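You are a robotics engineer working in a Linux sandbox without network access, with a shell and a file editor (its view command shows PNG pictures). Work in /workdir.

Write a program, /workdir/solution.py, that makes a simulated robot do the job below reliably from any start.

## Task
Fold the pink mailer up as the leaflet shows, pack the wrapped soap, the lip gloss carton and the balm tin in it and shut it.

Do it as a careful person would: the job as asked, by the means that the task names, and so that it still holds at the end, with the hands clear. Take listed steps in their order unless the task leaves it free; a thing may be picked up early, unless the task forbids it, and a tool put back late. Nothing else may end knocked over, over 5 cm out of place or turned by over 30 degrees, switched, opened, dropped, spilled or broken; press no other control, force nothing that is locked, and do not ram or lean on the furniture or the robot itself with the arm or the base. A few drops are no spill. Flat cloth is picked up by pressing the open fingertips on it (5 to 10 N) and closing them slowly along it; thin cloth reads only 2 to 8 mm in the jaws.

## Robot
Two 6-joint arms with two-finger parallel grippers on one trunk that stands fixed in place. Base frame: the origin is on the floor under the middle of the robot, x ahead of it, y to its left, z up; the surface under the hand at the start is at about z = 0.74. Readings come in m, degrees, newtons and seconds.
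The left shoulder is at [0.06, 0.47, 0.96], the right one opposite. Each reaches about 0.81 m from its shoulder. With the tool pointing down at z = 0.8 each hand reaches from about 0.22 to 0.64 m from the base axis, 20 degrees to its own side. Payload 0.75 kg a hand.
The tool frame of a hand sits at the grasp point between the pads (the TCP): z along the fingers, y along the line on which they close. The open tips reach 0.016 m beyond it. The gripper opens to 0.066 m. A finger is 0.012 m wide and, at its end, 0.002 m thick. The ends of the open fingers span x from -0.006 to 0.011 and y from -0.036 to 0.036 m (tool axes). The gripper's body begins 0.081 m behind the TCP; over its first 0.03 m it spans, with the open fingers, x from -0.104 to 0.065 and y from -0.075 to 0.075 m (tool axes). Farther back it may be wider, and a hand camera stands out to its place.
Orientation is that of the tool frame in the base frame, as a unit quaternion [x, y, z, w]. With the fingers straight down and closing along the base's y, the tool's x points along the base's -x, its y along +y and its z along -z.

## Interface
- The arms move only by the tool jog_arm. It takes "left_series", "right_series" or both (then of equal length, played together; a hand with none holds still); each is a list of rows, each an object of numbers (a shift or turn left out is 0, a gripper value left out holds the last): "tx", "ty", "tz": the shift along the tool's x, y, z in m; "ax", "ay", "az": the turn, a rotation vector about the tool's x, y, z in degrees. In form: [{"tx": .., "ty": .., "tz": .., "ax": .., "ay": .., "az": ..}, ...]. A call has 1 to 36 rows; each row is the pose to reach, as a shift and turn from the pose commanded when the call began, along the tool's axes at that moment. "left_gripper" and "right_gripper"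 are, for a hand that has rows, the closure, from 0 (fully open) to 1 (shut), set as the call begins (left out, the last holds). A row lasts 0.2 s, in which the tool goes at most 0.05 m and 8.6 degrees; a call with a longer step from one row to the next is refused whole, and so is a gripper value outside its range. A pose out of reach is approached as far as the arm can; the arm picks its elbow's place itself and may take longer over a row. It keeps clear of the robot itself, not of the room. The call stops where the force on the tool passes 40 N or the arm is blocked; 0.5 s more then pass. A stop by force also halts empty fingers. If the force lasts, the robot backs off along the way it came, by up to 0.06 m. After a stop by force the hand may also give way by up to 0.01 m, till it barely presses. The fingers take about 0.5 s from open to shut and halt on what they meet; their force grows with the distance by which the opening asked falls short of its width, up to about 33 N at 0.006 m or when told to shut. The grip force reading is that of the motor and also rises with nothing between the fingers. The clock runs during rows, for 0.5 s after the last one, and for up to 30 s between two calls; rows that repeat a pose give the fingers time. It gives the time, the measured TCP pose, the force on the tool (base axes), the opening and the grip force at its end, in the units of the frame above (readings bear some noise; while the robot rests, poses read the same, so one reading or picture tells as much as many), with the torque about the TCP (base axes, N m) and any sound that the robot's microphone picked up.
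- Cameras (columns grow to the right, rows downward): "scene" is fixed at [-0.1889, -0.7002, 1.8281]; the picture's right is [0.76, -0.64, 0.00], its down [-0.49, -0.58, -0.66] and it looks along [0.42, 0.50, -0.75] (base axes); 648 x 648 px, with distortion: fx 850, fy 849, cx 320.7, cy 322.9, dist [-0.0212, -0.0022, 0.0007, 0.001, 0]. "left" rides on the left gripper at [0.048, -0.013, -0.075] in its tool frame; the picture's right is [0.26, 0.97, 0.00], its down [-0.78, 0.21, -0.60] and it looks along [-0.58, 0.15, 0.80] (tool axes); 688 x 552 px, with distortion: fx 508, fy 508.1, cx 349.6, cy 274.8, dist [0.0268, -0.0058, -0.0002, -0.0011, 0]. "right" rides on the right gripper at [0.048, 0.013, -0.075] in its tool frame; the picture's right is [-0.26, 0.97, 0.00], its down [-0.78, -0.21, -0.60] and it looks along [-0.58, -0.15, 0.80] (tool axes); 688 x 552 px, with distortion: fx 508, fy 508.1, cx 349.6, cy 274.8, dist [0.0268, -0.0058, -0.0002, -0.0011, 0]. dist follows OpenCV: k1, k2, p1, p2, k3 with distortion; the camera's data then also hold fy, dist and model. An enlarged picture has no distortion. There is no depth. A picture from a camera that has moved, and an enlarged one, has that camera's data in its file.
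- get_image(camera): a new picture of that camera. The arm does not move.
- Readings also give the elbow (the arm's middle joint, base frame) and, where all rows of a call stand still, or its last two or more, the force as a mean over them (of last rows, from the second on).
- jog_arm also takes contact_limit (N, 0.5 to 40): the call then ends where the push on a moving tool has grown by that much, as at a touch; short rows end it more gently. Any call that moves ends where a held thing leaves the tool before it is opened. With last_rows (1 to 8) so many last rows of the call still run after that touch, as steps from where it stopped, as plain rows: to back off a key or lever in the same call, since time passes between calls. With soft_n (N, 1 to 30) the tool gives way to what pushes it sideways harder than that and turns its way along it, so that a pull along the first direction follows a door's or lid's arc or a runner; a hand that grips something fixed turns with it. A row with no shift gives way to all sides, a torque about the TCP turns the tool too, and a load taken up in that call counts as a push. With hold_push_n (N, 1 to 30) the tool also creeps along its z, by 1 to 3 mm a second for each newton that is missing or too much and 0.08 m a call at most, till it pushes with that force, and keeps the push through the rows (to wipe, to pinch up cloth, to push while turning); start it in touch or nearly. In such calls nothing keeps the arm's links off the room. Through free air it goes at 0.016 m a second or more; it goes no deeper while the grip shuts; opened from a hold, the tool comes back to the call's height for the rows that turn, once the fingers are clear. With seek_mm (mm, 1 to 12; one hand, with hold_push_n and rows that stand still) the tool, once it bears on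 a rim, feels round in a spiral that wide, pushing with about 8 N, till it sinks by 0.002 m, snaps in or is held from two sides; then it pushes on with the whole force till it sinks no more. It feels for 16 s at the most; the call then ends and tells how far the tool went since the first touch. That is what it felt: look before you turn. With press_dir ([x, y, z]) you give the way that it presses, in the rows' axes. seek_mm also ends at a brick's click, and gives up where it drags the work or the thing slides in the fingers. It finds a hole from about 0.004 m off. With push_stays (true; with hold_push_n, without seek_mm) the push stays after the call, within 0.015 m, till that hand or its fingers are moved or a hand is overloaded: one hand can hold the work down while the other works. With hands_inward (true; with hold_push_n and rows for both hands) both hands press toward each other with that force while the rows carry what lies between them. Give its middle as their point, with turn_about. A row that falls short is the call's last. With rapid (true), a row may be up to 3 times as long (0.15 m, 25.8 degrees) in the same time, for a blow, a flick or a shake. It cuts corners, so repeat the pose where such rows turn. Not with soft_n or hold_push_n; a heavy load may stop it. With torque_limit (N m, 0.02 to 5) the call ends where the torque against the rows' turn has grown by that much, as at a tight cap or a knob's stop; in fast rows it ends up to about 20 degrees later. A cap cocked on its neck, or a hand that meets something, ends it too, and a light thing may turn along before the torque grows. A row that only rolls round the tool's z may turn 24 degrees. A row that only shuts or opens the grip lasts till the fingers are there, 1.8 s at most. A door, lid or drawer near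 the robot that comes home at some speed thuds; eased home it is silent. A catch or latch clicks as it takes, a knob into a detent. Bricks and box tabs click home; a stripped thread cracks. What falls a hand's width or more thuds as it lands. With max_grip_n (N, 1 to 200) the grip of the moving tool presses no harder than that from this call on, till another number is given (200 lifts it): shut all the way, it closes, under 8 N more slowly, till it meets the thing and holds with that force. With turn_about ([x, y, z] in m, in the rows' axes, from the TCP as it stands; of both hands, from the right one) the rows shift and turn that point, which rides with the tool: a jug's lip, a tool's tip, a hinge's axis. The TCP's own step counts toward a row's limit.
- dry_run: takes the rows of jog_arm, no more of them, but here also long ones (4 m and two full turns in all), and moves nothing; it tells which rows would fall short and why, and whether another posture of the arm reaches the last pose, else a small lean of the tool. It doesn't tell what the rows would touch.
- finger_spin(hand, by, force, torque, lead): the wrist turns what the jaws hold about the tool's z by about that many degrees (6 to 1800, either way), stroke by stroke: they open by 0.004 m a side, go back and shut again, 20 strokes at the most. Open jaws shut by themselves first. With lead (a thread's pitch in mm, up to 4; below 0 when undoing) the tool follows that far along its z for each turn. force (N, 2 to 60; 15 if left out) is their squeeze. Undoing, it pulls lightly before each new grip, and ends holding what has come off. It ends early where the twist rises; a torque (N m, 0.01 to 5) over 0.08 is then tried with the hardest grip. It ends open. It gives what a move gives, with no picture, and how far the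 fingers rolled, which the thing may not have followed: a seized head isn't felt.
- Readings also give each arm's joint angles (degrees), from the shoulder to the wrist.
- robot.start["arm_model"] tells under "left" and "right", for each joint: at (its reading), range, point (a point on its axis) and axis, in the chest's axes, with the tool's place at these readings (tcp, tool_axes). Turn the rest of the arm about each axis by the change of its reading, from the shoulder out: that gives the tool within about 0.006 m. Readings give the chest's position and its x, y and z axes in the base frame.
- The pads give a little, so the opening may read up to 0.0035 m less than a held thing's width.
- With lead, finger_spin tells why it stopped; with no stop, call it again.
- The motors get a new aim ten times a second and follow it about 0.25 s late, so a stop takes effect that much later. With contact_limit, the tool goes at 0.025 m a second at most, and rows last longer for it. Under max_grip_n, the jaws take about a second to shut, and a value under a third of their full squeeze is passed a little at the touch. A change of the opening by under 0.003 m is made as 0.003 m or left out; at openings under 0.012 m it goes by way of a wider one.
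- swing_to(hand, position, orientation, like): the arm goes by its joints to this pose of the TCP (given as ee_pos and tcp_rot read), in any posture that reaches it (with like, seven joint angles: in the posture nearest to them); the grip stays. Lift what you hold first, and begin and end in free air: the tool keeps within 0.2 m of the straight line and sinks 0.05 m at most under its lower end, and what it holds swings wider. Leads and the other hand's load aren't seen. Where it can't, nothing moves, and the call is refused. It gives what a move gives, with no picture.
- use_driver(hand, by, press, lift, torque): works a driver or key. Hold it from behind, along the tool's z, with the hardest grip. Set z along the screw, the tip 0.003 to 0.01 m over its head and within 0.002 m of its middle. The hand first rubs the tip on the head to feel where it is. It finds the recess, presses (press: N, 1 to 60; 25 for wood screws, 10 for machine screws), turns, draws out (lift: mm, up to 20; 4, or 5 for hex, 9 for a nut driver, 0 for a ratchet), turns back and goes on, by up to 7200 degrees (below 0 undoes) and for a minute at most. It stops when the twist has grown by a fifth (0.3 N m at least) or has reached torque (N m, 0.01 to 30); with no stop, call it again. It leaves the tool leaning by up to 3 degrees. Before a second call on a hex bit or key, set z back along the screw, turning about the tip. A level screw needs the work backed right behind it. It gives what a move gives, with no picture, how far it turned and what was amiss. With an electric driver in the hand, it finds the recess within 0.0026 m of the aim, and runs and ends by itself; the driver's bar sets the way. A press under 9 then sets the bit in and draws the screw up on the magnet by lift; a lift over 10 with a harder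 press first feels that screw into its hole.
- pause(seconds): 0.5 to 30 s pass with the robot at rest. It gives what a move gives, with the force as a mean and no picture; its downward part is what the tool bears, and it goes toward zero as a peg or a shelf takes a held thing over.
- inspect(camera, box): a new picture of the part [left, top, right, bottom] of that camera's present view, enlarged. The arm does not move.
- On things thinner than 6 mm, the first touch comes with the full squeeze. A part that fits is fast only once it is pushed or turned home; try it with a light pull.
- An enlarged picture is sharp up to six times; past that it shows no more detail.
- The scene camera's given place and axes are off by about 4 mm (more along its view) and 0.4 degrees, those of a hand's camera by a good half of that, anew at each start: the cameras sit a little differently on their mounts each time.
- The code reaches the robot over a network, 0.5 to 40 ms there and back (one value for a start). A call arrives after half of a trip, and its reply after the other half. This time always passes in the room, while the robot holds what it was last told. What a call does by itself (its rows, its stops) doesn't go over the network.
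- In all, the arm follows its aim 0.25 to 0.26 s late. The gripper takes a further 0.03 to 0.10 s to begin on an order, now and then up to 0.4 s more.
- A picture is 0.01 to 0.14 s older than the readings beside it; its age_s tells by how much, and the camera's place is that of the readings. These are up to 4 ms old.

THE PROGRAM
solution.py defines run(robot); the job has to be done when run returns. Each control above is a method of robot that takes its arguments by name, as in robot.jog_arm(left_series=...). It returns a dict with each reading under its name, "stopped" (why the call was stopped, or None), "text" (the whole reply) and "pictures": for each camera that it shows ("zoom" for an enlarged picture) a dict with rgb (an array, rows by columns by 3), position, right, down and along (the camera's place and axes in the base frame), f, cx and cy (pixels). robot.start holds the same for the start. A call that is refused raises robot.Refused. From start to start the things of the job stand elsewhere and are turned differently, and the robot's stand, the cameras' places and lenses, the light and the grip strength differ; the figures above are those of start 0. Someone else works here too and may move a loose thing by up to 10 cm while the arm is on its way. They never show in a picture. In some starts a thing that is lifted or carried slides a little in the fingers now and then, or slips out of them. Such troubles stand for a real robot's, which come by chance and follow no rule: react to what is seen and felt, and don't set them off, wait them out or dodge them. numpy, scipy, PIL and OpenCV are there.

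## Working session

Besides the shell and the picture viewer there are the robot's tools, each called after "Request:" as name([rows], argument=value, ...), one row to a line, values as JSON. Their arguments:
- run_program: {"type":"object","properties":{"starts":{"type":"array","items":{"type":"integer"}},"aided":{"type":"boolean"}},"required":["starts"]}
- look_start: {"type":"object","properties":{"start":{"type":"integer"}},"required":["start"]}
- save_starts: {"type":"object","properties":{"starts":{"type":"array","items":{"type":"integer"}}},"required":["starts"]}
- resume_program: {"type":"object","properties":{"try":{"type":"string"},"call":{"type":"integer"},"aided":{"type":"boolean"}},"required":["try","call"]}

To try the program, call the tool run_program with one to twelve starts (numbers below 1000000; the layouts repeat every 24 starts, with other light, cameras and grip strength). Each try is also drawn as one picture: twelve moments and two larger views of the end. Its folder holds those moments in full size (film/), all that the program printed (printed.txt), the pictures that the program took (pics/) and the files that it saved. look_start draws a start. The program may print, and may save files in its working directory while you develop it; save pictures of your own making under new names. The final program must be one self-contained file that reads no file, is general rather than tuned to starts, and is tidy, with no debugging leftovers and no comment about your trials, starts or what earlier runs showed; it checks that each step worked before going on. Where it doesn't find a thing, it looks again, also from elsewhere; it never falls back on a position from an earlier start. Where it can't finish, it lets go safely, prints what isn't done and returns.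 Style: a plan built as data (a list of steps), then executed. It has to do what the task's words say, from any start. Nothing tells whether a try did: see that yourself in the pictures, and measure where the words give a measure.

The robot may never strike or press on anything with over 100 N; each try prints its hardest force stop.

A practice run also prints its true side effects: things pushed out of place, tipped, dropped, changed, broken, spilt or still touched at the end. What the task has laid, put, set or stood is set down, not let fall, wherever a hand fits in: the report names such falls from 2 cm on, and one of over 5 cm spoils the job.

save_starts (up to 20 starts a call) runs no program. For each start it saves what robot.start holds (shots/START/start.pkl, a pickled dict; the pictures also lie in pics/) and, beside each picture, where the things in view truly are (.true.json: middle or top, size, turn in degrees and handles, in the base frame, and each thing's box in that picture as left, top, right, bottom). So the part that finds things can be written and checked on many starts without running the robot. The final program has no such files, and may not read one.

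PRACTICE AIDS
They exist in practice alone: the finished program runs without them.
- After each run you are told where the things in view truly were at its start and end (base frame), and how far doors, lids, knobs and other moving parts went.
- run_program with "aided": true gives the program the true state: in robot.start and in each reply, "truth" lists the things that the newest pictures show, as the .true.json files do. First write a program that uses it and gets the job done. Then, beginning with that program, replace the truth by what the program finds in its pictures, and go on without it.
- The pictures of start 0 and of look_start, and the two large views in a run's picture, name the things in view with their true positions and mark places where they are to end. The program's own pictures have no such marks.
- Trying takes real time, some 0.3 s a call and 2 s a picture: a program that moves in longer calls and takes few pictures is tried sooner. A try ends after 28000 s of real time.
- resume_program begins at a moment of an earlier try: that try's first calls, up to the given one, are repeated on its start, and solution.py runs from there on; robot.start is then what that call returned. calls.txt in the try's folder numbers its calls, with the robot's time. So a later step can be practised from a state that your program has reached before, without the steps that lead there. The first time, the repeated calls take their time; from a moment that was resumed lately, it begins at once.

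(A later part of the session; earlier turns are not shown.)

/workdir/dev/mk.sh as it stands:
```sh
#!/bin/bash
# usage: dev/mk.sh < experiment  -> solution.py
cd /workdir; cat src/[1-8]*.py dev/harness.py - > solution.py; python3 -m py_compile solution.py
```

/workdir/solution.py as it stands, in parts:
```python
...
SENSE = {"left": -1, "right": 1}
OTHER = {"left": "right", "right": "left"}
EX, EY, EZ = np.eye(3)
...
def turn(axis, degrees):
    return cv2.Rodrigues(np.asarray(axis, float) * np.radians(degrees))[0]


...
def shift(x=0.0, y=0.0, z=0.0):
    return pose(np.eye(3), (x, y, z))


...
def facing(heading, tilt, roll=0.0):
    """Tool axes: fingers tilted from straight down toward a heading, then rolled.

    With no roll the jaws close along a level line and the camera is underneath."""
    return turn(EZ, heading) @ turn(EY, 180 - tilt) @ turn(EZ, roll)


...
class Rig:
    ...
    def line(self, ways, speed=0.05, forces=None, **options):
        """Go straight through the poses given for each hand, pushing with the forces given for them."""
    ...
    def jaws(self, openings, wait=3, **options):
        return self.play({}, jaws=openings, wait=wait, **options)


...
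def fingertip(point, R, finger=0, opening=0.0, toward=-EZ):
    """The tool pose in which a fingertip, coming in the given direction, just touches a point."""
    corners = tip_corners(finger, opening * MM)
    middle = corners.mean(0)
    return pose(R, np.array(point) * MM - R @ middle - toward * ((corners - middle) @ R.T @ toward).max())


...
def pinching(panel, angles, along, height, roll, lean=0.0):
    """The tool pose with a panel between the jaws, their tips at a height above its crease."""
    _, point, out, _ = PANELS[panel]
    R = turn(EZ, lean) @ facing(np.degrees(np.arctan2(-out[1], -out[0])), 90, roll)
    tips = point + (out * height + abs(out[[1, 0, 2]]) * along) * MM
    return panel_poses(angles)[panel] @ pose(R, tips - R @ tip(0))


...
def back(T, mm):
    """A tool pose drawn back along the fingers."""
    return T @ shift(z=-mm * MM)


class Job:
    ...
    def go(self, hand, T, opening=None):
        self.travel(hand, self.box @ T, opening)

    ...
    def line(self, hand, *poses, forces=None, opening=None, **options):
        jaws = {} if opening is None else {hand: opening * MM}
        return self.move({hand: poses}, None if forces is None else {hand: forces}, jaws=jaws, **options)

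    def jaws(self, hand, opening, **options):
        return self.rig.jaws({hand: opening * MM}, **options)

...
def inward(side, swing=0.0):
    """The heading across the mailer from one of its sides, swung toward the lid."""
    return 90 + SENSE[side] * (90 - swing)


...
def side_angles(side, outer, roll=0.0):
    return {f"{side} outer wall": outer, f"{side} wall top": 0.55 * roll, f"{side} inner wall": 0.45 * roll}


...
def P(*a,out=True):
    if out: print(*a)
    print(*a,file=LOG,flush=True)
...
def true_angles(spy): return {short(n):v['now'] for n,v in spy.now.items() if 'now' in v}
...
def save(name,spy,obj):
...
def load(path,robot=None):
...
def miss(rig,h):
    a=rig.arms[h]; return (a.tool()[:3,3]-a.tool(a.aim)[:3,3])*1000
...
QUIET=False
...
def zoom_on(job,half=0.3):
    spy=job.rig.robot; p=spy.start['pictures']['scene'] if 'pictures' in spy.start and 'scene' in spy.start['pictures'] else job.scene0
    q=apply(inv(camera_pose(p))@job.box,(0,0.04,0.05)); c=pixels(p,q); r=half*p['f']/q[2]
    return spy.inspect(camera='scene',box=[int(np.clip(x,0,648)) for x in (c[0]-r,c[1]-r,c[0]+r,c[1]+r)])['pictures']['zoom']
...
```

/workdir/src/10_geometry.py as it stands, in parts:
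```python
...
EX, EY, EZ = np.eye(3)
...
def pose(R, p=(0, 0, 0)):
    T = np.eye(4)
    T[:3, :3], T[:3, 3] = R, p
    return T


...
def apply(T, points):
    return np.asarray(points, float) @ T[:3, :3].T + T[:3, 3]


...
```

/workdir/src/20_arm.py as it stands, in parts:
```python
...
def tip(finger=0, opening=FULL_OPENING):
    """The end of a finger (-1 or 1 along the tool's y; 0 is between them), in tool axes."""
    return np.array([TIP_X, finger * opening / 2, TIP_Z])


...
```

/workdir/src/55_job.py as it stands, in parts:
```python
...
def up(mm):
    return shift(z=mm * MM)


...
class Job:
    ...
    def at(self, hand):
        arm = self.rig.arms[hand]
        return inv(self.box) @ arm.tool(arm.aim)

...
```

```bash
cd /workdir; sed -n '/^def roll_side/,/^def fold_wing/p' runs/053_start0/solution.py; echo ------; sed -n '/^def run(/,$p' runs/060_start0/solution.py; grep -v 'hardest' runs/060_start0/log.txt | cut -c1-200 | tail -30
```

```text
def roll_side(job, side, station):
    sense, holder, clicks = SENSE[side], OTHER[side], job.rig.clicks

    def grip(angle):
        return pinching("front wall", {"front wall": angle}, -sense * 35, 30, -90 * sense, -22 * sense)

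    def axes(tilt, lean):
        return turn(EX, lean) @ facing(inward(side), tilt, 90 * sense)

    def contact(outer, roll=0.0, opening=0.0):
        R = axes(*between(outer + roll, [(15, 46, 0), (45, 55, 0), (90, 36, 0), (135, 22, 10), (180, 12, 22)]))
        return pushing(f"{side} inner wall", side_angles(side, outer, roll), (sense * 207, -8), R,
                       int(np.sign(-sense * R[0, 1])), opening)

    def astride(opening, height):
        return fingertip((sense * (96.5 - opening / 2), -5, height), axes(0, 22))
    first = job.angles["front wall"]
    job.go(holder, back(grip(first), 55), opening=40)
    job.line(holder, grip(first))
    job.jaws(holder, 0)
    edge = 95 if job.angles[f"{holder} outer wall"] > 45 else 227
    rise = np.degrees(np.arcsin(62 / (227 + edge)))

    def tipped(share):
        return shift(-sense * edge * MM) @ pose(turn(EY, -sense * rise * share)) @ shift(sense * edge * MM) @ grip(first)
    under = contact(14)[0]
    job.go(side, up(15) @ shift(sense * 0.055) @ under, opening=0)
    job.line(holder, tipped(0.5), tipped(1))
    job.line(side, under)
    job.move({holder: [tipped(0.3), tipped(0), grip(91)], side: [under, contact(16)[0], contact(16)[0]]},
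             forces={holder: [0 * EZ, -8 * EZ, -18 * EZ]})
    job.push_through(side, [contact(angle) for angle in np.linspace(20, 90, 8)], 2.5)
    job.note(90)
    if station is not None:
        held = {hand: job.at(hand) for hand in HANDS}
        job.line(holder, held[holder], forces=-10 * EZ)
        station = job.place(station)
        way = [inv(job.box) @ blend(job.box, station, s) for s in (0.25, 0.5, 0.75, 1)]
        job.move({hand: [T @ held[hand] for T in way] for hand in HANDS})
        job.box = station
        job.line(holder, held[holder], forces=-18 * EZ)
    for opening in (22, 44, 66):
        job.line(side, contact(90, opening / 4, opening)[0], opening=opening)
    job.push_through(side, [contact(90, roll, 66) for roll in (30, 45, 60, 75, 90, 100)], 6)
    job.note(100)
    job.line(side, contact(90, 115, 56)[0], opening=56)
    job.line(holder, grip(91), forces=np.zeros(3))
    job.jaws(holder, 30)
    job.line(holder, back(grip(90), 60), shift(-sense * 0.08, 0, 0.04) @ back(grip(90), 60), speed=0.12)
    for opening, height in ((46, 36), (36, 26), (26, 20), (17, 16), (9, 16)):
        job.line(side, astride(opening, height), opening=opening * (opening > 11), forces=-3 * EZ, wait=1)
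    for force in (14, 20, 26):
        if job.rig.clicks >= clicks + 2:
            break
        job.line(side, astride(11, 16), opening=20, forces=np.zeros(3), wait=1)
        job.line(side, astride(11, 32))
        job.jaws(side, 0, max_grip_n=force, wait=6)
        job.line(side, astride(11, 14), forces=-force * EZ, speed=0.02)
        job.note(force)
    job.line(side, job.at(side), forces=np.zeros(3))
    job.jaws(side, 26, max_grip_n=200)
    job.line(side, back(astride(11, 16), 70), speed=0.1)
    job.angles.update(side_angles(side, 90, 180), **{"front wall": 87})


def fold_wing(job, side):
------
def run(robot):
    spy,job=load('056_start0/ck_a.pkl',robot)
    side='right'; axes,astride,hook,st=tools(job,spy,side)
    for opening, height in ((46, 38), (36, 32), (26, 32), (17, 34)):
        job.line(side, astride(opening, height), opening=opening, forces=-3 * EZ, wait=1); st(opening)
    job.line(side, hook(0), opening=0, max_grip_n=12, forces=-3 * EZ, wait=5); st('shut')
    save('b',spy,job)
    job.line(side, hook(0), forces=-12 * EZ, wait=1); st('down')
    for t,f in ((8,12),(16,12),(24,14),(32,16),(40,16),(40,22),(40,28)):
        job.line(side, hook(t), forces=-f * EZ, speed=0.03, wait=2); st((t,f))
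        if job.rig.clicks: break
221 46 [-1. -2. -0.] 0.2 46.0 [20. -9.  5.] {'riw': 63.6, 'rwto': 69.8, 'row': 87.2, 'fw': 90.7, 'bw': 81.7} [0.37, 0.115, 0.742]
222 36 [-2. -1.  2.] 0.5 34.3 [-22.  10.  -4.] {'riw': 68.7, 'rwto': 76.3, 'row': 88.2, 'fw': 90.7, 'bw': 82.2} [0.371, 0.115, 0.741]
223 26 [-3. -1.  1.] 1.1 25.0 [-23.  10.  -5.] {'riw': 80.0, 'rwto': 77.2, 'row': 88.6, 'fw': 90.8, 'bw': 82.6} [0.371, 0.115, 0.742]
224 17 [-2. -2. -1.] 1.6 17.5 [-24.  10.  -6.] {'riw': 91.8, 'rwto': 77.8, 'row': 89.1, 'fw': 90.7, 'bw': 82.9} [0.37, 0.113, 0.742]
225 shut [-1. -3. -4.] 15.2 8.5 [-16.   6.  -3.] {'rwto': 69.5, 'riw': 110.6, 'row': 90.0, 'fw': 90.4, 'bw': 82.9} [0.369, 0.111, 0.742]
CK b 225
226 down [-1. -3. -4.] 15.1 8.5 [-24.  10.   0.] {'rwto': 69.4, 'riw': 110.6, 'row': 90.0, 'fw': 90.4, 'bw': 82.9} [0.369, 0.111, 0.742]
227 (8, 12) [-0. -3. -4.] 18.9 9.7 [-23.   8.   0.] {'riw': 111.4, 'rwto': 68.6, 'row': 90.0, 'fw': 90.4, 'bw': 82.9} [0.369, 0.111, 0.741]
228 (16, 12) [-0. -4. -3.] 14.2 15.0 [-20.   8.   0.] {'riw': 111.8, 'rwto': 59.4, 'row': 89.6, 'fw': 90.5, 'bw': 82.9} [0.369, 0.111, 0.741]
229 (24, 14) [-0. -4. -2.] 14.0 20.5 [-18.   8.   2.] {'row': 89.0, 'riw': 107.2, 'rwto': 55.8, 'fw': 90.5, 'bw': 82.9} [0.368, 0.111, 0.741]
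230 (32, 16) [ 0. -4. -1.] 14.5 27.0 [-13.   8.   3.] {'row': 88.3, 'riw': 101.3, 'rwto': 52.8, 'fw': 90.7, 'bw': 82.9} [0.368, 0.11, 0.741]
NOTE 231 ["right hand out of reach, approached as far as the arm can: row 3 (row 3: the arm can't take that pose from this posture; short by 0.004 m and 5.0 degrees)"]
232 (40, 16) [-0.  0. -0.] 13.7 30.0 [-1.  0.  1.] {'row': 88.0, 'riw': 95.9, 'rwto': 55.6, 'fw': 90.9, 'bw': 83.0} [0.368, 0.11, 0.741]
233 (40, 22) [ 0. -3. -0.] 13.8 34.8 [-5. -4. 16.] {'row': 87.3, 'riw': 91.7, 'rwto': 54.9, 'fw': 90.9, 'bw': 83.1} [0.368, 0.111, 0.741]
234 (40, 28) [ 1. -4. -1.] 13.9 34.8 [-3. -3. 18.] {'row': 87.3, 'riw': 89.3, 'rwto': 57.8, 'fw': 90.9, 'bw': 83.3} [0.368, 0.11, 0.741]
```

```bash
cd /workdir; sed -n '/^def tools(/,/^def run(/p' runs/060_start0/solution.py | head -20
cat > /tmp/e1.py <<'E'
def stat(job,side,t):
    spy=job.rig.robot; m=spy.now.get('pink mailer',{})
    P(spy.n,t,*[(job.box[:3,:3].T@miss(job.rig,h)).round() for h in (side,OTHER[side])],job.rig.reply[side+'_grasp_force'],round(job.rig.arms[side].opening*1000,1),{k:v for k,v in true_angles(spy).items() if k in('bw','fw',side[0]+'wto',side[0]+'iw',side[0]+'ow')},m.get('centre'),m.get('yaw'))
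def run(robot):
    global QUIET; QUIET=True
    spy,job=load('056_start0/ck_a.pkl',robot)
    side='right'; sense,holder=SENSE[side],OTHER[side]
    def axes(tilt, lean): return turn(EX, lean) @ facing(inward(side), tilt, 90 * sense)
    def astride(opening, height, v=-30): return fingertip((sense * (96.5 - opening / 2), v, height), axes(0, 20))
    def grip(angle): return pinching("front wall", {"front wall": angle}, -sense * 35, 30, -90 * sense, -22 * sense)
    job.line(holder, grip(91), forces=np.zeros(3))
    job.jaws(holder, 30)
    job.line(holder, back(grip(90), 60), shift(-sense * 0.08, 0, 0.04) @ back(grip(90), 60), speed=0.12)
    for opening, height,v in ((46, 38,-12), (36, 33,-20), (26, 33,-26), (17, 35,-30)):
        job.line(side, astride(opening, height,v), opening=opening, forces=-3 * EZ, wait=1)
    job.line(side, astride(11,35), opening=0, max_grip_n=8, forces=0*EZ, wait=5); stat(job,side,'shut')
    job.angles.update(side_angles(side,90,180))
    R=facing(inward(holder,14),75,93)
    def ridge(z,u=89): return fingertip((sense*u,14,z),R)
    job.go(holder,ridge(85,60),opening=0)
    job.line(holder,ridge(76),free=True); stat(job,side,'over')
    save('a',spy,job)
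    job.line(holder,ridge(67),speed=0.02); stat(job,side,'on')
    for f in (5,10,15,20,25,30):
        job.line(holder,ridge(66),forces=-f*EZ,wait=2); stat(job,side,f)
        if job.rig.clicks: break
    zoom_on(job,0.15)
E
dev/mk.sh < /tmp/e1.py
```

```text
def tools(job,spy,side):
    sense,holder=SENSE[side],OTHER[side]
    def axes(tilt, lean): return turn(EX, lean) @ facing(inward(side), tilt, 90 * sense)
    def astride(opening, height, v=-5): return fingertip((sense * (96.5 - opening / 2), v, height), axes(0, 22))
    def hook(t,s=30,lean=22):
        R=axes(t,lean); f=int(np.sign(-sense*R[0,1])); op=max(9.5,(9.5+s*np.sin(np.radians(t)))/np.cos(np.radians(t))-0.095*s)
        return pose(R,np.array([sense*86,-17,67.5])*MM-R@(tip(f,(op+0.19*s*(t>5))*MM)-(0,0,s*MM)))
    def st(t):
        m=spy.now.get('pink mailer',{})
        P(spy.n,t,(job.box[:3,:3].T@miss(job.rig,side)).round(),job.rig.reply[side+'_grasp_force'],round(job.rig.arms[side].opening*1000,1),F(job.rig,side,job.box).round(),{k:v for k,v in true_angles(spy).items() if k in('bw','fw',side[0]+'wto',side[0]+'iw',side[0]+'ow')},m.get('centre'))
    return axes,astride,hook,st
def run(robot):
```

Request:
resume_program(try="056_start0", call=220, aided=true)

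```text
start 0: the program ran to its end; ended at 565 s after 18 calls; force stops 0; side effects: gift lid is still touched; gift right side is still touched; gift right roll is still touched; gift right inner is still touched; picture: runs/064_start0/film.png
truly, at the start (base frame, m): pink mailer middle [0.354, 0.098, 0.741], turned -117.0 degrees; wrapped soap middle [0.373, -0.42, 0.755], turned -180.0 degrees; pink mailer inside top [0.357, 0.096, 0.743], turned -117.0 degrees; lip gloss carton middle [0.372, -0.335, 0.755], turned -180.0 degrees; project board middle [0.372, -0.335, 0.743], turned -180.0 degrees; pink mailer right outer wall middle [0.298, -0.014, 0.741], turned to -0.0 degrees (shut 90.0, open 0.0); pink mailer right wall top middle [0.282, -0.045, 0.741], turned to 0.0 degrees (shut 90.0, open 0.0); pink mailer right front ear middle [0.222, 0.034, 0.741], turned to -0.0 degrees (shut 90.0, open 0.0); pink mailer right inner wall middle [0.267, -0.076, 0.741], turned to 0.0 degrees (shut 90.0, open 0.0); pink mailer right back ear middle [0.381, -0.046, 0.741], turned to 0.0 degrees (shut 90.0, open 0.0); pink mailer front wall middle [0.273, 0.138, 0.741], turned to 0.0 degrees (shut 90.0, open 0.0); pink mailer back wall middle [0.435, 0.057, 0.741], turned to -0.0 degrees (shut 90.0, open 0.0); pink mailer right lid wing middle [0.468, -0.077, 0.741], turned to 0.0 degrees (shut 90.0, open 0.0); pink mailer lid middle [0.514, 0.017, 0.741], turned to -0.0 degrees (shut 90.0, open 0.0); pink mailer left outer wall middle [0.41, 0.209, 0.741], turned to -0.0 degrees (shut 90.0, open 0.0); pink mailer left front ear middle [0.326, 0.241, 0.741], turned to -0.0 degrees (shut 90.0, open 0.0)
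truly, at the end (base frame, m): pink mailer middle [0.351, 0.109, 0.745], turned -88.0 degrees; wrapped soap middle [0.373, -0.42, 0.755], turned -180.0 degrees; lip gloss carton middle [0.372, -0.335, 0.755], turned -180.0 degrees; balm tin middle [0.372, -0.255, 0.754], turned -180.0 degrees; pink mailer right wall top middle [0.357, 0.018, 0.808], turned to 76.5 degrees (shut 90.0, open 0.0); pink mailer right inner wall middle [0.356, 0.022, 0.778], turned to 103.7 degrees (shut 90.0, open 0.0); pink mailer right outer wall middle [0.356, 0.015, 0.776], turned to 90.0 degrees (shut 90.0, open 0.0); pink mailer right front ear middle [0.32, 0.017, 0.779], turned to 89.6 degrees (shut 90.0, open 0.0); pink mailer right back ear middle [0.392, 0.02, 0.776], turned to 89.6 degrees (shut 90.0, open 0.0); pink mailer right lid wing middle [0.433, 0.005, 0.861], turned to 1.2 degrees (shut 90.0, open 0.0); pink mailer back wall middle [0.415, 0.111, 0.774], turned to 83.2 degrees (shut 90.0, open 0.0); pink mailer lid middle [0.43, 0.11, 0.861], turned to 0.1 degrees (shut 90.0, open 0.0); pink mailer front wall middle [0.29, 0.106, 0.779], turned to 83.2 degrees (shut 90.0, open 0.0); pink mailer tuck flap middle [0.443, 0.11, 0.945], turned to 0.4 degrees (shut 90.0, open 0.0); pink mailer left back ear middle [0.386, 0.202, 0.777], turned to 84.9 degrees (shut 90.0, open 0.0); pink mailer left front ear middle [0.313, 0.197, 0.78], turned to 90.8 degrees (shut 90.0, open 0.0)
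truly, parts that move: pink mailer right outer wall turns from 90 (shut) to 0 (open) degrees: -0 at the start, -0 to 90 on the way, 90 at the end; pink mailer right wall top turns from 90 (shut) to 0 (open) degrees: 0 at the start, 0 to 76.5 on the way, 76.5 at the end; pink mailer right front ear turns from 90 (shut) to 0 (open) degrees: -0 at the start, -0 to 89.6 on the way, 89.6 at the end; pink mailer right inner wall turns from 90 (shut) to 0 (open) degrees: 0 at the start, 0 to 111.2 on the way, 103.7 at the end; pink mailer right back ear turns from 90 (shut) to 0 (open) degrees: 0 at the start, 0 to 89.6 on the way, 89.6 at the end; pink mailer front wall turns from 90 (shut) to 0 (open) degrees: 0 at the start, 0 to 90.7 on the way, 83.2 at the end; pink mailer back wall turns from 90 (shut) to 0 (open) degrees: -0 at the start, -0 to 83.2 on the way, 83.2 at the end; pink mailer right lid wing turns from 90 (shut) to 0 (open) degrees: 0 at the start, 0 to 1.2 on the way, 1.2 at the end
228 shut [-2. -0. -0.] [-1. -1.  1.] 5.5 13.0 {'rwto': 72.5, 'riw': 100.6, 'row': 89.4, 'fw': 82.8, 'bw': 82.6} [0.352, 0.109, 0.742] -88.0
230 over [0. 0. 2.] [ 0. -1. -1.] 11.0 8.8 {'riw': 111.1, 'rwto': 68.9, 'row': 90.0, 'bw': 82.8, 'fw': 82.8} [0.353, 0.109, 0.743] -88.0
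231 on [0. 0. 2.] [1. 1. 2.] 11.3 8.8 {'riw': 111.2, 'rwto': 68.8, 'row': 90.0, 'bw': 82.8, 'fw': 82.8} [0.353, 0.109, 0.744] -88.0
232 5 [0. 0. 2.] [2. 1. 2.] 11.1 8.8 {'riw': 111.0, 'rwto': 69.0, 'row': 90.0, 'bw': 82.8, 'fw': 82.8} [0.351, 0.11, 0.745] -88.0
233 10 [0. 0. 2.] [2. 1. 2.] 10.8 8.8 {'riw': 111.0, 'rwto': 69.0, 'row': 90.0, 'bw': 82.8, 'fw': 82.8} [0.351, 0.109, 0.745] -88.0
234 15 [0. 0. 2.] [2. 1. 2.] 10.7 8.8 {'riw': 110.8, 'rwto': 69.2, 'row': 90.0, 'bw': 82.8, 'fw': 82.8} [0.351, 0.109, 0.745] -88.0
235 20 [1. 1. 2.] [2. 1. 2.] 11.0 8.8 {'rwto': 70.5, 'riw': 109.5, 'row': 90.0, 'bw': 82.9, 'fw': 82.9} [0.351, 0.109, 0.745] -88.0
236 25 [1. 0. 2.] [2. 1. 2.] 11.0 8.8 {'rwto': 71.4, 'riw': 108.7, 'row': 89.9, 'bw': 83.0, 'fw': 83.0} [0.351, 0.109, 0.745] -88.0
237 30 [1. 1. 1.] [2. 1. 1.] 11.4 8.8 {'rwto': 76.5, 'riw': 103.8, 'row': 90.0, 'bw': 83.2, 'fw': 83.2} [0.351, 0.109, 0.745] -88.0
```

```bash
cd /workdir; cat > /tmp/st.py <<'E'
def stat(job,side,t):
    spy=job.rig.robot; m=spy.now.get('pink mailer',{})
    P(spy.n,t,*[(job.box[:3,:3].T@miss(job.rig,h)).round() for h in (side,OTHER[side])],job.rig.reply[side+'_grasp_force'],round(job.rig.arms[side].opening*1000,1),{k:v for k,v in sorted(true_angles(spy).items()) if k in('bw','fw',side[0]+'wto',side[0]+'iw',side[0]+'ow')},m.get('centre'),m.get('yaw'))
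E
cat /tmp/st.py >> dev/harness.py
cat > /tmp/e1.py <<'E'
def run(robot):
    global QUIET; QUIET=True
    spy,job=load('060_start0/ck_b.pkl',robot)
    side='right'; sense,holder=SENSE[side],OTHER[side]
    T=job.at(side); p=apply(T,tip(0)); P(p*1000)
    def rolled(t,dz=0):
        R=turn(EY,sense*t); return up(dz)@pose(R,p-R@p)@T
    for S in (12,18,25,200):
        job.line(side,rolled(5),opening=0,max_grip_n=5,forces=-3*EZ,wait=2); stat(job,side,'out')
        job.line(side,rolled(5),opening=0,max_grip_n=S,forces=-15*EZ,wait=4); stat(job,side,S)
        for t in (0,-5,-9):
            job.line(side,rolled(t),forces=-min(S+6,26)*EZ,speed=0.015,wait=1); stat(job,side,t)
        if job.rig.clicks: break
E
dev/mk.sh < /tmp/e1.py
```

```text
(no output)
```

Request:
resume_program(try="060_start0", call=225, aided=true)

```text
start 0: the program ran to its end; ended at 578 s after 23 calls; force stops 0; side effects: gift front is still touched; gift right side is still touched; gift right inner is still touched; picture: runs/065_start0/film.png
truly, at the start (base frame, m): pink mailer middle [0.354, 0.098, 0.741], turned -117.0 degrees; wrapped soap middle [0.373, -0.42, 0.755], turned -180.0 degrees; pink mailer inside top [0.357, 0.096, 0.743], turned -117.0 degrees; lip gloss carton middle [0.372, -0.335, 0.755], turned -180.0 degrees; project board middle [0.372, -0.335, 0.743], turned -180.0 degrees; pink mailer right outer wall middle [0.298, -0.014, 0.741], turned to -0.0 degrees (shut 90.0, open 0.0); pink mailer right wall top middle [0.282, -0.045, 0.741], turned to 0.0 degrees (shut 90.0, open 0.0); pink mailer right front ear middle [0.222, 0.034, 0.741], turned to -0.0 degrees (shut 90.0, open 0.0); pink mailer right inner wall middle [0.267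, -0.076, 0.741], turned to 0.0 degrees (shut 90.0, open 0.0); pink mailer right back ear middle [0.381, -0.046, 0.741], turned to 0.0 degrees (shut 90.0, open 0.0); pink mailer front wall middle [0.273, 0.138, 0.741], turned to 0.0 degrees (shut 90.0, open 0.0); pink mailer back wall middle [0.435, 0.057, 0.741], turned to -0.0 degrees (shut 90.0, open 0.0); pink mailer right lid wing middle [0.468, -0.077, 0.741], turned to 0.0 degrees (shut 90.0, open 0.0); pink mailer lid middle [0.514, 0.017, 0.741], turned to -0.0 degrees (shut 90.0, open 0.0); pink mailer left outer wall middle [0.41, 0.209, 0.741], turned to -0.0 degrees (shut 90.0, open 0.0); pink mailer left front ear middle [0.326, 0.241, 0.741], turned to -0.0 degrees (shut 90.0, open 0.0)
truly, at the end (base frame, m): pink mailer middle [0.368, 0.108, 0.741], turned -88.0 degrees; wrapped soap middle [0.373, -0.42, 0.755], turned -180.0 degrees; lip gloss carton middle [0.372, -0.335, 0.755], turned -180.0 degrees; balm tin middle [0.372, -0.255, 0.754], turned -180.0 degrees; pink mailer right inner wall middle [0.37, 0.022, 0.775], turned to 102.4 degrees (shut 90.0, open 0.0); pink mailer right outer wall middle [0.371, 0.015, 0.773], turned to 90.4 degrees (shut 90.0, open 0.0); pink mailer right front ear middle [0.338, 0.017, 0.771], turned to 90.0 degrees (shut 90.0, open 0.0); pink mailer right wall top middle [0.371, 0.019, 0.805], turned to 77.9 degrees (shut 90.0, open 0.0); pink mailer front wall middle [0.309, 0.106, 0.773], turned to 90.7 degrees (shut 90.0, open 0.0); pink mailer left outer wall middle [0.363, 0.233, 0.742], turned to 0.5 degrees (shut 90.0, open 0.0); pink mailer left back ear middle [0.401, 0.202, 0.774], turned to 85.1 degrees (shut 90.0, open 0.0); pink mailer back wall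 middle [0.43, 0.111, 0.773], turned to 83.4 degrees (shut 90.0, open 0.0); pink mailer right lid wing middle [0.443, 0.006, 0.862], turned to 1.2 degrees (shut 90.0, open 0.0); pink mailer lid middle [0.44, 0.111, 0.861], turned to 0.6 degrees (shut 90.0, open 0.0); pink mailer left inner wall middle [0.361, 0.302, 0.744], turned to 1.0 degrees (shut 90.0, open 0.0); pink mailer left lid wing middle [0.438, 0.216, 0.862], turned to -4.6 degrees (shut 90.0, open 0.0)
truly, parts that move: pink mailer right outer wall turns from 90 (shut) to 0 (open) degrees: -0 at the start, -0 to 90.4 on the way, 90.4 at the end; pink mailer right wall top turns from 90 (shut) to 0 (open) degrees: 0 at the start, 0 to 77.9 on the way, 77.9 at the end; pink mailer right front ear turns from 90 (shut) to 0 (open) degrees: -0 at the start, -0 to 90 on the way, 90 at the end; pink mailer right inner wall turns from 90 (shut) to 0 (open) degrees: 0 at the start, 0 to 116.4 on the way, 102.4 at the end; pink mailer right back ear turns from 90 (shut) to 0 (open) degrees: 0 at the start, 0 to 0 on the way, 0 at the end; pink mailer front wall turns from 90 (shut) to 0 (open) degrees: 0 at the start, 0 to 90.9 on the way, 90.7 at the end; pink mailer back wall turns from 90 (shut) to 0 (open) degrees: -0 at the start, -0 to 83.4 on the way, 83.4 at the end; pink mailer right lid wing turns from 90 (shut) to 0 (open) degrees: 0 at the start, 0 to 1.2 on the way, 1.2 at the end
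369, 0.111, 0.741] -88.0
229 -5 [-0. -3. -5.] [-1.  1. -1.] 17.3 9.0 {'bw': 82.9, 'fw': 90.5, 'riw': 112.0, 'row': 90.4, 'rwto': 67.9} [0.369, 0.111, 0.741] -88.0
230 -9 [ 0. -3. -6.] [-1.  1. -1.] 13.8 10.5 {'bw': 82.9, 'fw': 90.5, 'riw': 111.2, 'row': 90.4, 'rwto': 68.8} [0.369, 0.11, 0.741] -88.0
231 out [-0. -4. -7.] [-0.  0. -1.] 6.2 9.5 {'bw': 82.9, 'fw': 90.6, 'riw': 111.2, 'row': 90.0, 'rwto': 68.8} [0.369, 0.11, 0.742] -88.0
232 18 [ 0. -4. -7.] [-0.  0. -0.] 16.7 9.0 {'bw': 82.9, 'fw': 90.6, 'riw': 111.3, 'row': 90.0, 'rwto': 68.7} [0.368, 0.11, 0.742] -89.0
233 0 [ 1. -4. -8.] [-0.  0. -1.] 15.9 8.5 {'bw': 82.9, 'fw': 90.6, 'riw': 110.4, 'row': 90.0, 'rwto': 69.6} [0.368, 0.109, 0.741] -89.0
234 -5 [ 1. -4. -8.] [-0.  0. -1.] 18.4 9.2 {'bw': 82.9, 'fw': 90.6, 'riw': 109.8, 'row': 90.4, 'rwto': 70.2} [0.368, 0.109, 0.741] -89.0
235 -9 [ 1. -4. -9.] [-0.  1. -1.] 18.1 10.5 {'bw': 82.9, 'fw': 90.6, 'riw': 109.2, 'row': 90.4, 'rwto': 70.9} [0.368, 0.109, 0.741] -89.0
236 out [  1.  -5. -11.] [ 0.  0. -1.] 5.5 9.5 {'bw': 83.0, 'fw': 90.7, 'riw': 110.5, 'row': 90.0, 'rwto': 69.5} [0.368, 0.109, 0.742] -89.0
237 25 [  1.  -5. -11.] [ 0.  0. -1.] 32.9 8.8 {'bw': 83.0, 'fw': 90.7, 'riw': 110.6, 'row': 90.0, 'rwto': 69.4} [0.368, 0.109, 0.742] -89.0
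238 0 [  1.  -5. -11.] [ 1.  0. -1.] 32.8 8.3 {'bw': 83.0, 'fw': 90.7, 'riw': 107.6, 'row': 90.0, 'rwto': 72.5} [0.368, 0.109, 0.741] -89.0
239 -5 [  2.  -5. -11.] [ 0.  1. -1.] 32.8 9.0 {'bw': 83.1, 'fw': 90.7, 'riw': 106.0, 'row': 90.4, 'rwto': 74.2} [0.368, 0.109, 0.741] -89.0
240 -9 [  2.  -5. -12.] [ 0.  1. -1.] 32.9 10.0 {'bw': 83.2, 'fw': 90.7, 'riw': 104.5, 'row': 90.4, 'rwto': 75.8} [0.368, 0.109, 0.741] -89.0
STOP 241 stopped in row 6 (right hand): the held thing left the tool; the commanded pose is now the
244 out [  1.  -5. -10.] [ 0. -0. -4.] 4.9 9.5 {'bw': 83.3, 'fw': 90.8, 'riw': 109.0, 'row': 89.9, 'rwto': 71.0} [0.369, 0.108, 0.743] -88.0
245 200 [  2.  -6. -10.] [ 0. -1. -5.] 33.3 8.8 {'bw': 83.3, 'fw': 90.8, 'riw': 109.1, 'row': 89.9, 'rwto': 71.0} [0.368, 0.108, 0.744] -88.0
246 0 [  2.  -5. -12.] [ 0. -1. -6.] 32.9 8.3 {'bw': 83.3, 'fw': 90.7, 'riw': 105.8, 'row': 90.0, 'rwto': 74.4} [0.368, 0.108, 0.741] -88.0
247 -5 [  2.  -5. -12.] [ 0. -1. -6.] 33.2 9.0 {'bw': 83.3, 'fw': 90.7, 'riw': 103.8, 'row': 90.4, 'rwto': 76.5} [0.368, 0.108, 0.741] -88.0
248 -9 [  2.  -5. -12.] [ 0. -1. -6.] 32.6 10.3 {'bw': 83.4, 'fw': 90.7, 'riw': 102.4, 'row': 90.4, 'rwto': 77.9} [0.368, 0.108, 0.741] -88.0
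```

```bash
cd /workdir; sed -n '/^def run(/,$p' runs/057_start0/solution.py; grep -v 'hardest' runs/057_start0/log.txt | cut -c1-170 | tail -22
```

```text
def run(robot):
    spy,job=load('056_start0/ck_b.pkl',robot)
    side,holder,sense='right','left',1
    def axes(tilt, lean): return turn(EX, lean) @ facing(inward(side), tilt, 90 * sense)
    def astride(opening, height): return fingertip((sense * (96.5 - opening / 2), -5, height), axes(0, 22))
    def wing(wall): return pinching("left lid wing", {**job.angles, "back wall": wall, "left lid wing": -3}, 190, 28, -90, -25)
    def front(angle): return pinching("front wall", {"front wall": angle}, -sense * 65, 30, -90 * sense, -35 * sense)
    job.angles.update(side_angles(side,90,180),**{'front wall':83})
    job.jaws(side,0,max_grip_n=10); show(spy,'light')
    job.go(holder, back(wing(83),45), opening=60); job.line(holder, wing(83)); job.jaws(holder,0); show(spy,'wing')
    job.line(holder, wing(93),speed=0.03); show(spy,'93')
    job.line(holder, wing(91),speed=0.03); job.jaws(holder,40); show(spy,'open'); job.line(holder, back(job.at(holder),45),speed=0.12); show(spy,'off')
    job.go(holder, back(front(83),50), opening=40); job.line(holder, front(83)); job.jaws(holder,0); job.line(holder, front(92),speed=0.03); show(spy,'front')
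    save('c',spy,job)
    job.line(side, astride(11, 10), forces=-10 * EZ, speed=0.02); show(spy,'drag')
    job.line(side, astride(11, 16), opening=20, forces=np.zeros(3), wait=1); show(spy,'open')
    job.line(side, astride(11, 32))
    job.jaws(side, 0, max_grip_n=14, wait=6); show(spy,'shut')
    job.line(side, astride(11, 14), forces=-14 * EZ, speed=0.02); show(spy,'drag')
#232 light ([0.372, 0.113, 0.742], -87.0, 0) bw=83 fw=83 lfe=91 llwi=-5 rbe=90 rfe=90 riw=110 rlwi=1 row=90 rwto=70
#236 wing ([0.373, 0.111, 0.742], -87.0, 0) bw=83 fw=83 l=2 lbe=85 llwi=-3 rbe=90 rfe=90 riw=110 rlwi=1 row=90 rwto=70
#237 93 ([0.371, 0.111, 0.742], -86.0, 0) bw=90 fw=83 l=4 lbe=85 llwi=-4 rbe=90 rfe=90 riw=110 rlwi=1 row=90 rwto=70
#239 open ([0.372, 0.111, 0.742], -87.0, 0) bw=90 fw=83 l=1 lbe=85 llwi=-4 rbe=90 rfe=90 riw=110 rlwi=1 row=90 rwto=70
#240 off ([0.373, 0.11, 0.742], -87.0, 0) bw=90 fw=83 l=1 lbe=85 llwi=-4 rbe=90 rfe=90 riw=110 rlwi=1 row=90 rwto=70
#244 front ([0.372, 0.109, 0.743], -86.0, 0) fw=91 lbe=85 lfe=172 rbe=90 rfe=90 riw=111 rlwi=1 row=90 rwto=69
CK c 244
#245 drag ([0.372, 0.11, 0.742], -86.0, 0) bw=90 fw=91 lbe=85 lfe=172 rbe=90 rfe=90 riw=109 row=90 rwto=71
#246 open ([0.367, 0.106, 0.742], -89.0, 0) bw=88 fw=91 lbe=85 lfe=172 rbe=90 rfe=90 riw=104 row=89 rwto=65
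#248 shut ([0.369, 0.105, 0.745], -88.0, 2) fw=91 lbe=85 lfe=172 low=2 rbe=90 rfe=90 riw=114 rlwi=1 row=90 rwto=66
#249 drag ([0.369, 0.107, 0.742], -88.0, 0) bw=86 fw=91 lbe=85 lfe=172 rbe=90 rfe=90 riw=113 row=90 rwto=67
```

```bash
cd /workdir; cat > /tmp/e1.py <<'E'
def run(robot):
    global QUIET; QUIET=True
    spy,job=load('057_start0/ck_c.pkl',robot)
    side='right'; sense,holder=SENSE[side],OTHER[side]
    job.line(holder,job.at(holder),forces=-12*EZ)
    T=job.at(side); p=apply(T,tip(0)); P(p*1000)
    def rolled(t,dz=0):
        R=turn(EY,sense*t); return up(dz)@pose(R,p-R@p)@T
    for S,dz in ((18,20),(200,20),(200,32)):
        job.line(side,rolled(5,dz),opening=12,max_grip_n=200,forces=0*EZ,wait=1)
        job.line(side,rolled(5,dz),opening=0,max_grip_n=S,forces=-5*EZ,wait=5); stat(job,side,S)
        for t in (0,-5,-9):
            job.line(side,rolled(t,dz),forces=-min(S+6,26)*EZ,speed=0.015,wait=1); stat(job,side,t)
            if job.rig.clicks: return
E
dev/mk.sh < /tmp/e1.py
```

```text
(no output)
```

Request:
resume_program(try="057_start0", call=244, aided=true)

```text
start 0: the program ran to its end; ended at 606 s after 16 calls; force stops 0; side effects: gift front is still touched; gift left front ear is still touched; gift right side is still touched; gift right inner is still touched; picture: runs/066_start0/film.png
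truly, at the start (base frame, m): pink mailer middle [0.354, 0.098, 0.741], turned -117.0 degrees; wrapped soap middle [0.373, -0.42, 0.755], turned -180.0 degrees; pink mailer inside top [0.357, 0.096, 0.743], turned -117.0 degrees; lip gloss carton middle [0.372, -0.335, 0.755], turned -180.0 degrees; project board middle [0.372, -0.335, 0.743], turned -180.0 degrees; pink mailer right outer wall middle [0.298, -0.014, 0.741], turned to -0.0 degrees (shut 90.0, open 0.0); pink mailer right wall top middle [0.282, -0.045, 0.741], turned to 0.0 degrees (shut 90.0, open 0.0); pink mailer right front ear middle [0.222, 0.034, 0.741], turned to -0.0 degrees (shut 90.0, open 0.0); pink mailer right inner wall middle [0.267, -0.076, 0.741], turned to 0.0 degrees (shut 90.0, open 0.0); pink mailer right back ear middle [0.381, -0.046, 0.741], turned to 0.0 degrees (shut 90.0, open 0.0); pink mailer front wall middle [0.273, 0.138, 0.741], turned to 0.0 degrees (shut 90.0, open 0.0); pink mailer back wall middle [0.435, 0.057, 0.741], turned to -0.0 degrees (shut 90.0, open 0.0); pink mailer right lid wing middle [0.468, -0.077, 0.741], turned to 0.0 degrees (shut 90.0, open 0.0); pink mailer lid middle [0.514, 0.017, 0.741], turned to -0.0 degrees (shut 90.0, open 0.0); pink mailer left outer wall middle [0.41, 0.209, 0.741], turned to -0.0 degrees (shut 90.0, open 0.0); pink mailer left front ear middle [0.326, 0.241, 0.741], turned to -0.0 degrees (shut 90.0, open 0.0)
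truly, at the end (base frame, m): pink mailer middle [0.367, 0.104, 0.741], turned -90.0 degrees; wrapped soap middle [0.373, -0.42, 0.755], turned -180.0 degrees; lip gloss carton middle [0.372, -0.335, 0.755], turned -180.0 degrees; balm tin middle [0.372, -0.255, 0.754], turned -180.0 degrees; pink mailer right wall top middle [0.367, 0.015, 0.806], turned to 68.1 degrees (shut 90.0, open 0.0); pink mailer left front ear middle [0.312, 0.168, 0.772], turned to 172.0 degrees (shut 90.0, open 0.0); pink mailer right inner wall middle [0.367, 0.017, 0.776], turned to 111.9 degrees (shut 90.0, open 0.0); pink mailer right outer wall middle [0.367, 0.011, 0.773], turned to 90.2 degrees (shut 90.0, open 0.0); pink mailer front wall middle [0.308, 0.104, 0.773], turned to 91.3 degrees (shut 90.0, open 0.0); pink mailer left outer wall middle [0.366, 0.229, 0.742], turned to 0.8 degrees (shut 90.0, open 0.0); pink mailer left back ear middle [0.402, 0.197, 0.774], turned to 84.8 degrees (shut 90.0, open 0.0); pink mailer right lid wing middle [0.437, -0.001, 0.862], turned to 1.2 degrees (shut 90.0, open 0.0); pink mailer back wall middle [0.429, 0.105, 0.773], turned to 84.5 degrees (shut 90.0, open 0.0); pink mailer lid middle [0.437, 0.105, 0.861], turned to 0.6 degrees (shut 90.0, open 0.0); pink mailer left inner wall middle [0.366, 0.298, 0.744], turned to 0.9 degrees (shut 90.0, open 0.0); pink mailer left lid wing middle [0.438, 0.21, 0.862], turned to -4.3 degrees (shut 90.0, open 0.0)
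truly, parts that move: pink mailer right outer wall turns from 90 (shut) to 0 (open) degrees: -0 at the start, -0 to 90.4 on the way, 90.2 at the end; pink mailer right wall top turns from 90 (shut) to 0 (open) degrees: 0 at the start, 0 to 69.3 on the way, 68.1 at the end; pink mailer right front ear turns from 90 (shut) to 0 (open) degrees: -0 at the start, -0 to 90 on the way, 89.7 at the end; pink mailer right inner wall turns from 90 (shut) to 0 (open) degrees: 0 at the start, 0 to 115.1 on the way, 111.9 at the end; pink mailer right back ear turns from 90 (shut) to 0 (open) degrees: 0 at the start, 0 to 0 on the way, 0 at the end; pink mailer front wall turns from 90 (shut) to 0 (open) degrees: 0 at the start, 0 to 91.4 on the way, 91.3 at the end; pink mailer back wall turns from 90 (shut) to 0 (open) degrees: -0 at the start, -0 to 89.7 on the way, 84.5 at the end; pink mailer right lid wing turns from 90 (shut) to 0 (open) degrees: 0 at the start, 0 to 1.2 on the way, 1.2 at the end
[92.  -5.  17.8]
247 18 [ 1. -2. -5.] [-2.  2. -1.] 20.7 9.0 {'bw': 86.2, 'fw': 91.3, 'riw': 112.0, 'row': 90.0, 'rwto': 68.0} [0.369, 0.107, 0.742] -88.0
248 0 [ 2. -3. -6.] [-1.  2. -1.] 18.7 8.5 {'bw': 86.2, 'fw': 91.3, 'riw': 111.7, 'row': 90.0, 'rwto': 68.3} [0.368, 0.107, 0.741] -89.0
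249 -5 [ 3. -3. -6.] [-1.  2. -1.] 20.5 9.0 {'bw': 86.2, 'fw': 91.3, 'riw': 111.7, 'row': 90.1, 'rwto': 68.3} [0.368, 0.107, 0.741] -89.0
250 -9 [ 3. -3. -6.] [-1.  2. -1.] 20.2 10.7 {'bw': 86.2, 'fw': 91.3, 'riw': 112.0, 'row': 90.2, 'rwto': 67.9} [0.368, 0.107, 0.741] -89.0
252 200 [ 4. -1. -7.] [-0.  2. -1.] 33.2 8.8 {'bw': 85.4, 'fw': 91.4, 'riw': 113.9, 'row': 90.1, 'rwto': 66.0} [0.367, 0.105, 0.742] -90.0
253 0 [ 4. -2. -8.] [-0.  2. -1.] 33.4 8.3 {'bw': 85.4, 'fw': 91.3, 'riw': 111.9, 'row': 90.1, 'rwto': 68.1} [0.366, 0.104, 0.741] -90.0
254 -5 [ 5. -2. -9.] [-0.  2. -1.] 32.3 9.0 {'bw': 85.4, 'fw': 91.3, 'riw': 111.4, 'row': 90.1, 'rwto': 68.7} [0.366, 0.104, 0.741] -90.0
255 -9 [ 5. -2. -9.] [-0.  2. -1.] 33.1 10.3 {'bw': 85.4, 'fw': 91.3, 'riw': 111.5, 'row': 90.2, 'rwto': 68.5} [0.366, 0.104, 0.741] -90.0
257 200 [ 4.  1. -6.] [-0.  2. -1.] 32.8 8.5 {'bw': 84.5, 'fw': 91.4, 'riw': 115.1, 'row': 90.2, 'rwto': 64.7} [0.367, 0.105, 0.742] -90.0
258 0 [ 4. -0. -6.] [-0.  2. -1.] 32.8 8.3 {'bw': 84.5, 'fw': 91.3, 'riw': 112.2, 'row': 90.1, 'rwto': 67.8} [0.367, 0.104, 0.741] -90.0
259 -5 [ 5.  0. -7.] [-0.  2. -1.] 32.6 9.0 {'bw': 84.5, 'fw': 91.3, 'riw': 111.9, 'row': 90.1, 'rwto': 68.1} [0.367, 0.104, 0.741] -90.0
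260 -9 [ 5.  0. -7.] [-0.  2. -1.] 33.4 10.0 {'bw': 84.5, 'fw': 91.3, 'riw': 111.9, 'row': 90.2, 'rwto': 68.1} [0.367, 0.104, 0.741] -90.0
```

```bash
cd /workdir; cat > /tmp/e1.py <<'E'
def run(robot):
    global QUIET; QUIET=True
    spy,job=load('057_start0/ck_c.pkl',robot)
    side='right'; sense,holder=SENSE[side],OTHER[side]
    job.line(holder,job.at(holder),forces=-12*EZ); stat(job,side,'held')
    T=job.at(side); p=apply(T,tip(0)); P(p*1000)
    def rolled(t,dz=0):
        R=turn(EY,sense*t); return up(dz)@pose(R,p-R@p)@T
    for S in (20,200,200):
        job.line(side,rolled(4),forces=-12*EZ,wait=1); stat(job,side,'out')
        job.line(side,rolled(4),opening=0,max_grip_n=S,forces=-12*EZ,wait=3); stat(job,side,S)
        for t in (-2,-8):
            job.line(side,rolled(t),forces=-min(S+6,28)*EZ,speed=0.015,wait=1); stat(job,side,t)
            if job.rig.clicks: return
        job.jaws(side,0,max_grip_n=9)
E
dev/mk.sh < /tmp/e1.py
```

```text
(no output)
```

Request:
resume_program(try="057_start0", call=244, aided=true)

```text
start 0: the program ran to its end; ended at 605 s after 16 calls; force stops 0; side effects: gift is still touched; gift front is still touched; gift left front ear is still touched; gift right side is still touched; gift right inner is still touched; picture: runs/067_start0/film.png
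truly, at the start (base frame, m): pink mailer middle [0.354, 0.098, 0.741], turned -117.0 degrees; wrapped soap middle [0.373, -0.42, 0.755], turned -180.0 degrees; pink mailer inside top [0.357, 0.096, 0.743], turned -117.0 degrees; lip gloss carton middle [0.372, -0.335, 0.755], turned -180.0 degrees; project board middle [0.372, -0.335, 0.743], turned -180.0 degrees; pink mailer right outer wall middle [0.298, -0.014, 0.741], turned to -0.0 degrees (shut 90.0, open 0.0); pink mailer right wall top middle [0.282, -0.045, 0.741], turned to 0.0 degrees (shut 90.0, open 0.0); pink mailer right front ear middle [0.222, 0.034, 0.741], turned to -0.0 degrees (shut 90.0, open 0.0); pink mailer right inner wall middle [0.267, -0.076, 0.741], turned to 0.0 degrees (shut 90.0, open 0.0); pink mailer right back ear middle [0.381, -0.046, 0.741], turned to 0.0 degrees (shut 90.0, open 0.0); pink mailer front wall middle [0.273, 0.138, 0.741], turned to 0.0 degrees (shut 90.0, open 0.0); pink mailer back wall middle [0.435, 0.057, 0.741], turned to -0.0 degrees (shut 90.0, open 0.0); pink mailer right lid wing middle [0.468, -0.077, 0.741], turned to 0.0 degrees (shut 90.0, open 0.0); pink mailer lid middle [0.514, 0.017, 0.741], turned to -0.0 degrees (shut 90.0, open 0.0); pink mailer left outer wall middle [0.41, 0.209, 0.741], turned to -0.0 degrees (shut 90.0, open 0.0); pink mailer left front ear middle [0.326, 0.241, 0.741], turned to -0.0 degrees (shut 90.0, open 0.0)
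truly, at the end (base frame, m): pink mailer middle [0.369, 0.106, 0.741], turned -89.0 degrees; wrapped soap middle [0.373, -0.42, 0.755], turned -180.0 degrees; lip gloss carton middle [0.372, -0.335, 0.755], turned -180.0 degrees; balm tin middle [0.372, -0.255, 0.754], turned -180.0 degrees; pink mailer right outer wall middle [0.371, 0.013, 0.773], turned to 90.4 degrees (shut 90.0, open 0.0); pink mailer right inner wall middle [0.371, 0.019, 0.775], turned to 103.1 degrees (shut 90.0, open 0.0); pink mailer left front ear middle [0.313, 0.168, 0.772], turned to 172.0 degrees (shut 90.0, open 0.0); pink mailer right front ear middle [0.339, 0.015, 0.771], turned to 90.0 degrees (shut 90.0, open 0.0); pink mailer right wall top middle [0.371, 0.016, 0.805], turned to 77.2 degrees (shut 90.0, open 0.0); pink mailer front wall middle [0.31, 0.105, 0.773], turned to 91.2 degrees (shut 90.0, open 0.0); pink mailer left outer wall middle [0.366, 0.231, 0.742], turned to 0.3 degrees (shut 90.0, open 0.0); pink mailer left back ear middle [0.4, 0.199, 0.772], turned to 84.8 degrees (shut 90.0, open 0.0); pink mailer left wall top middle [0.365, 0.266, 0.742], turned to 0.9 degrees (shut 90.0, open 0.0); pink mailer back wall middle [0.428, 0.107, 0.773], turned to 89.1 degrees (shut 90.0, open 0.0); pink mailer right lid wing middle [0.43, 0.002, 0.863], turned to 1.2 degrees (shut 90.0, open 0.0); pink mailer left inner wall middle [0.364, 0.3, 0.743], turned to 0.9 degrees (shut 90.0, open 0.0)
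truly, parts that move: pink mailer right outer wall turns from 90 (shut) to 0 (open) degrees: -0 at the start, -0 to 90.4 on the way, 90.4 at the end; pink mailer right wall top turns from 90 (shut) to 0 (open) degrees: 0 at the start, 0 to 77.6 on the way, 77.2 at the end; pink mailer right front ear turns from 90 (shut) to 0 (open) degrees: -0 at the start, -0 to 90 on the way, 90 at the end; pink mailer right inner wall turns from 90 (shut) to 0 (open) degrees: 0 at the start, 0 to 110.9 on the way, 103.1 at the end; pink mailer right back ear turns from 90 (shut) to 0 (open) degrees: 0 at the start, 0 to 0 on the way, 0 at the end; pink mailer front wall turns from 90 (shut) to 0 (open) degrees: 0 at the start, 0 to 91.2 on the way, 91.2 at the end; pink mailer back wall turns from 90 (shut) to 0 (open) degrees: -0 at the start, -0 to 89.7 on the way, 89.1 at the end; pink mailer right lid wing turns from 90 (shut) to 0 (open) degrees: 0 at the start, 0 to 1.2 on the way, 1.2 at the end
245 held [-0.  0.  6.] [-2.  3. -1.] 11.1 8.8 {'bw': 89.7, 'fw': 91.2, 'riw': 110.9, 'row': 90.0, 'rwto': 69.1} [0.372, 0.11, 0.742] -86.0
[92.  -5.  17.8]
246 out [-1. -0.  5.] [-2.  3. -1.] 10.1 9.2 {'bw': 89.7, 'fw': 91.2, 'riw': 110.8, 'row': 90.0, 'rwto': 69.2} [0.372, 0.11, 0.741] -86.0
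247 20 [-1. -0.  5.] [-2.  3. -1.] 18.9 9.0 {'bw': 89.7, 'fw': 91.2, 'riw': 110.7, 'row': 90.0, 'rwto': 69.3} [0.372, 0.11, 0.741] -86.0
248 -2 [-0. -0.  3.] [-2.  3. -1.] 18.2 8.8 {'bw': 89.7, 'fw': 91.2, 'riw': 109.4, 'row': 90.2, 'rwto': 70.7} [0.372, 0.11, 0.741] -86.0
249 -8 [ 0. -0.  2.] [-2.  3. -1.] 20.3 10.3 {'bw': 89.7, 'fw': 91.2, 'riw': 108.2, 'row': 90.4, 'rwto': 71.9} [0.372, 0.11, 0.741] -86.0
251 out [ 2. -5. -8.] [-1.  2. -1.] 9.4 9.0 {'bw': 89.2, 'fw': 90.7, 'riw': 107.6, 'row': 89.9, 'rwto': 72.6} [0.369, 0.107, 0.742] -88.0
252 200 [ 2. -6. -8.] [-1.  2. -1.] 32.9 8.5 {'bw': 89.2, 'fw': 90.8, 'riw': 107.4, 'row': 89.9, 'rwto': 72.8} [0.369, 0.107, 0.741] -88.0
253 -2 [ 2. -5. -9.] [-1.  2. -1.] 33.0 8.3 {'bw': 89.3, 'fw': 90.8, 'riw': 105.1, 'row': 90.3, 'rwto': 75.1} [0.369, 0.106, 0.741] -88.0
254 -8 [ 3. -5. -9.] [-1.  2. -1.] 32.3 10.3 {'bw': 89.3, 'fw': 90.8, 'riw': 103.8, 'row': 90.4, 'rwto': 76.5} [0.369, 0.106, 0.741] -88.0
256 out [  2.  -6. -12.] [-1.  2. -1.] 10.3 9.0 {'bw': 89.1, 'fw': 91.1, 'riw': 104.0, 'row': 89.8, 'rwto': 76.3} [0.369, 0.106, 0.741] -89.0
257 200 [  3.  -6. -12.] [-1.  2. -1.] 32.8 8.5 {'bw': 89.1, 'fw': 91.1, 'riw': 104.0, 'row': 89.8, 'rwto': 76.3} [0.369, 0.106, 0.741] -89.0
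258 -2 [  3.  -6. -12.] [-0.  2. -1.] 33.0 8.3 {'bw': 89.1, 'fw': 91.2, 'riw': 102.7, 'row': 90.3, 'rwto': 77.6} [0.368, 0.106, 0.741] -89.0
259 -8 [  4.  -6. -12.] [-1.  2. -1.] 32.7 10.0 {'bw': 89.1, 'fw': 91.2, 'riw': 103.1, 'row': 90.4, 'rwto': 77.2} [0.369, 0.106, 0.741] -89.0
```

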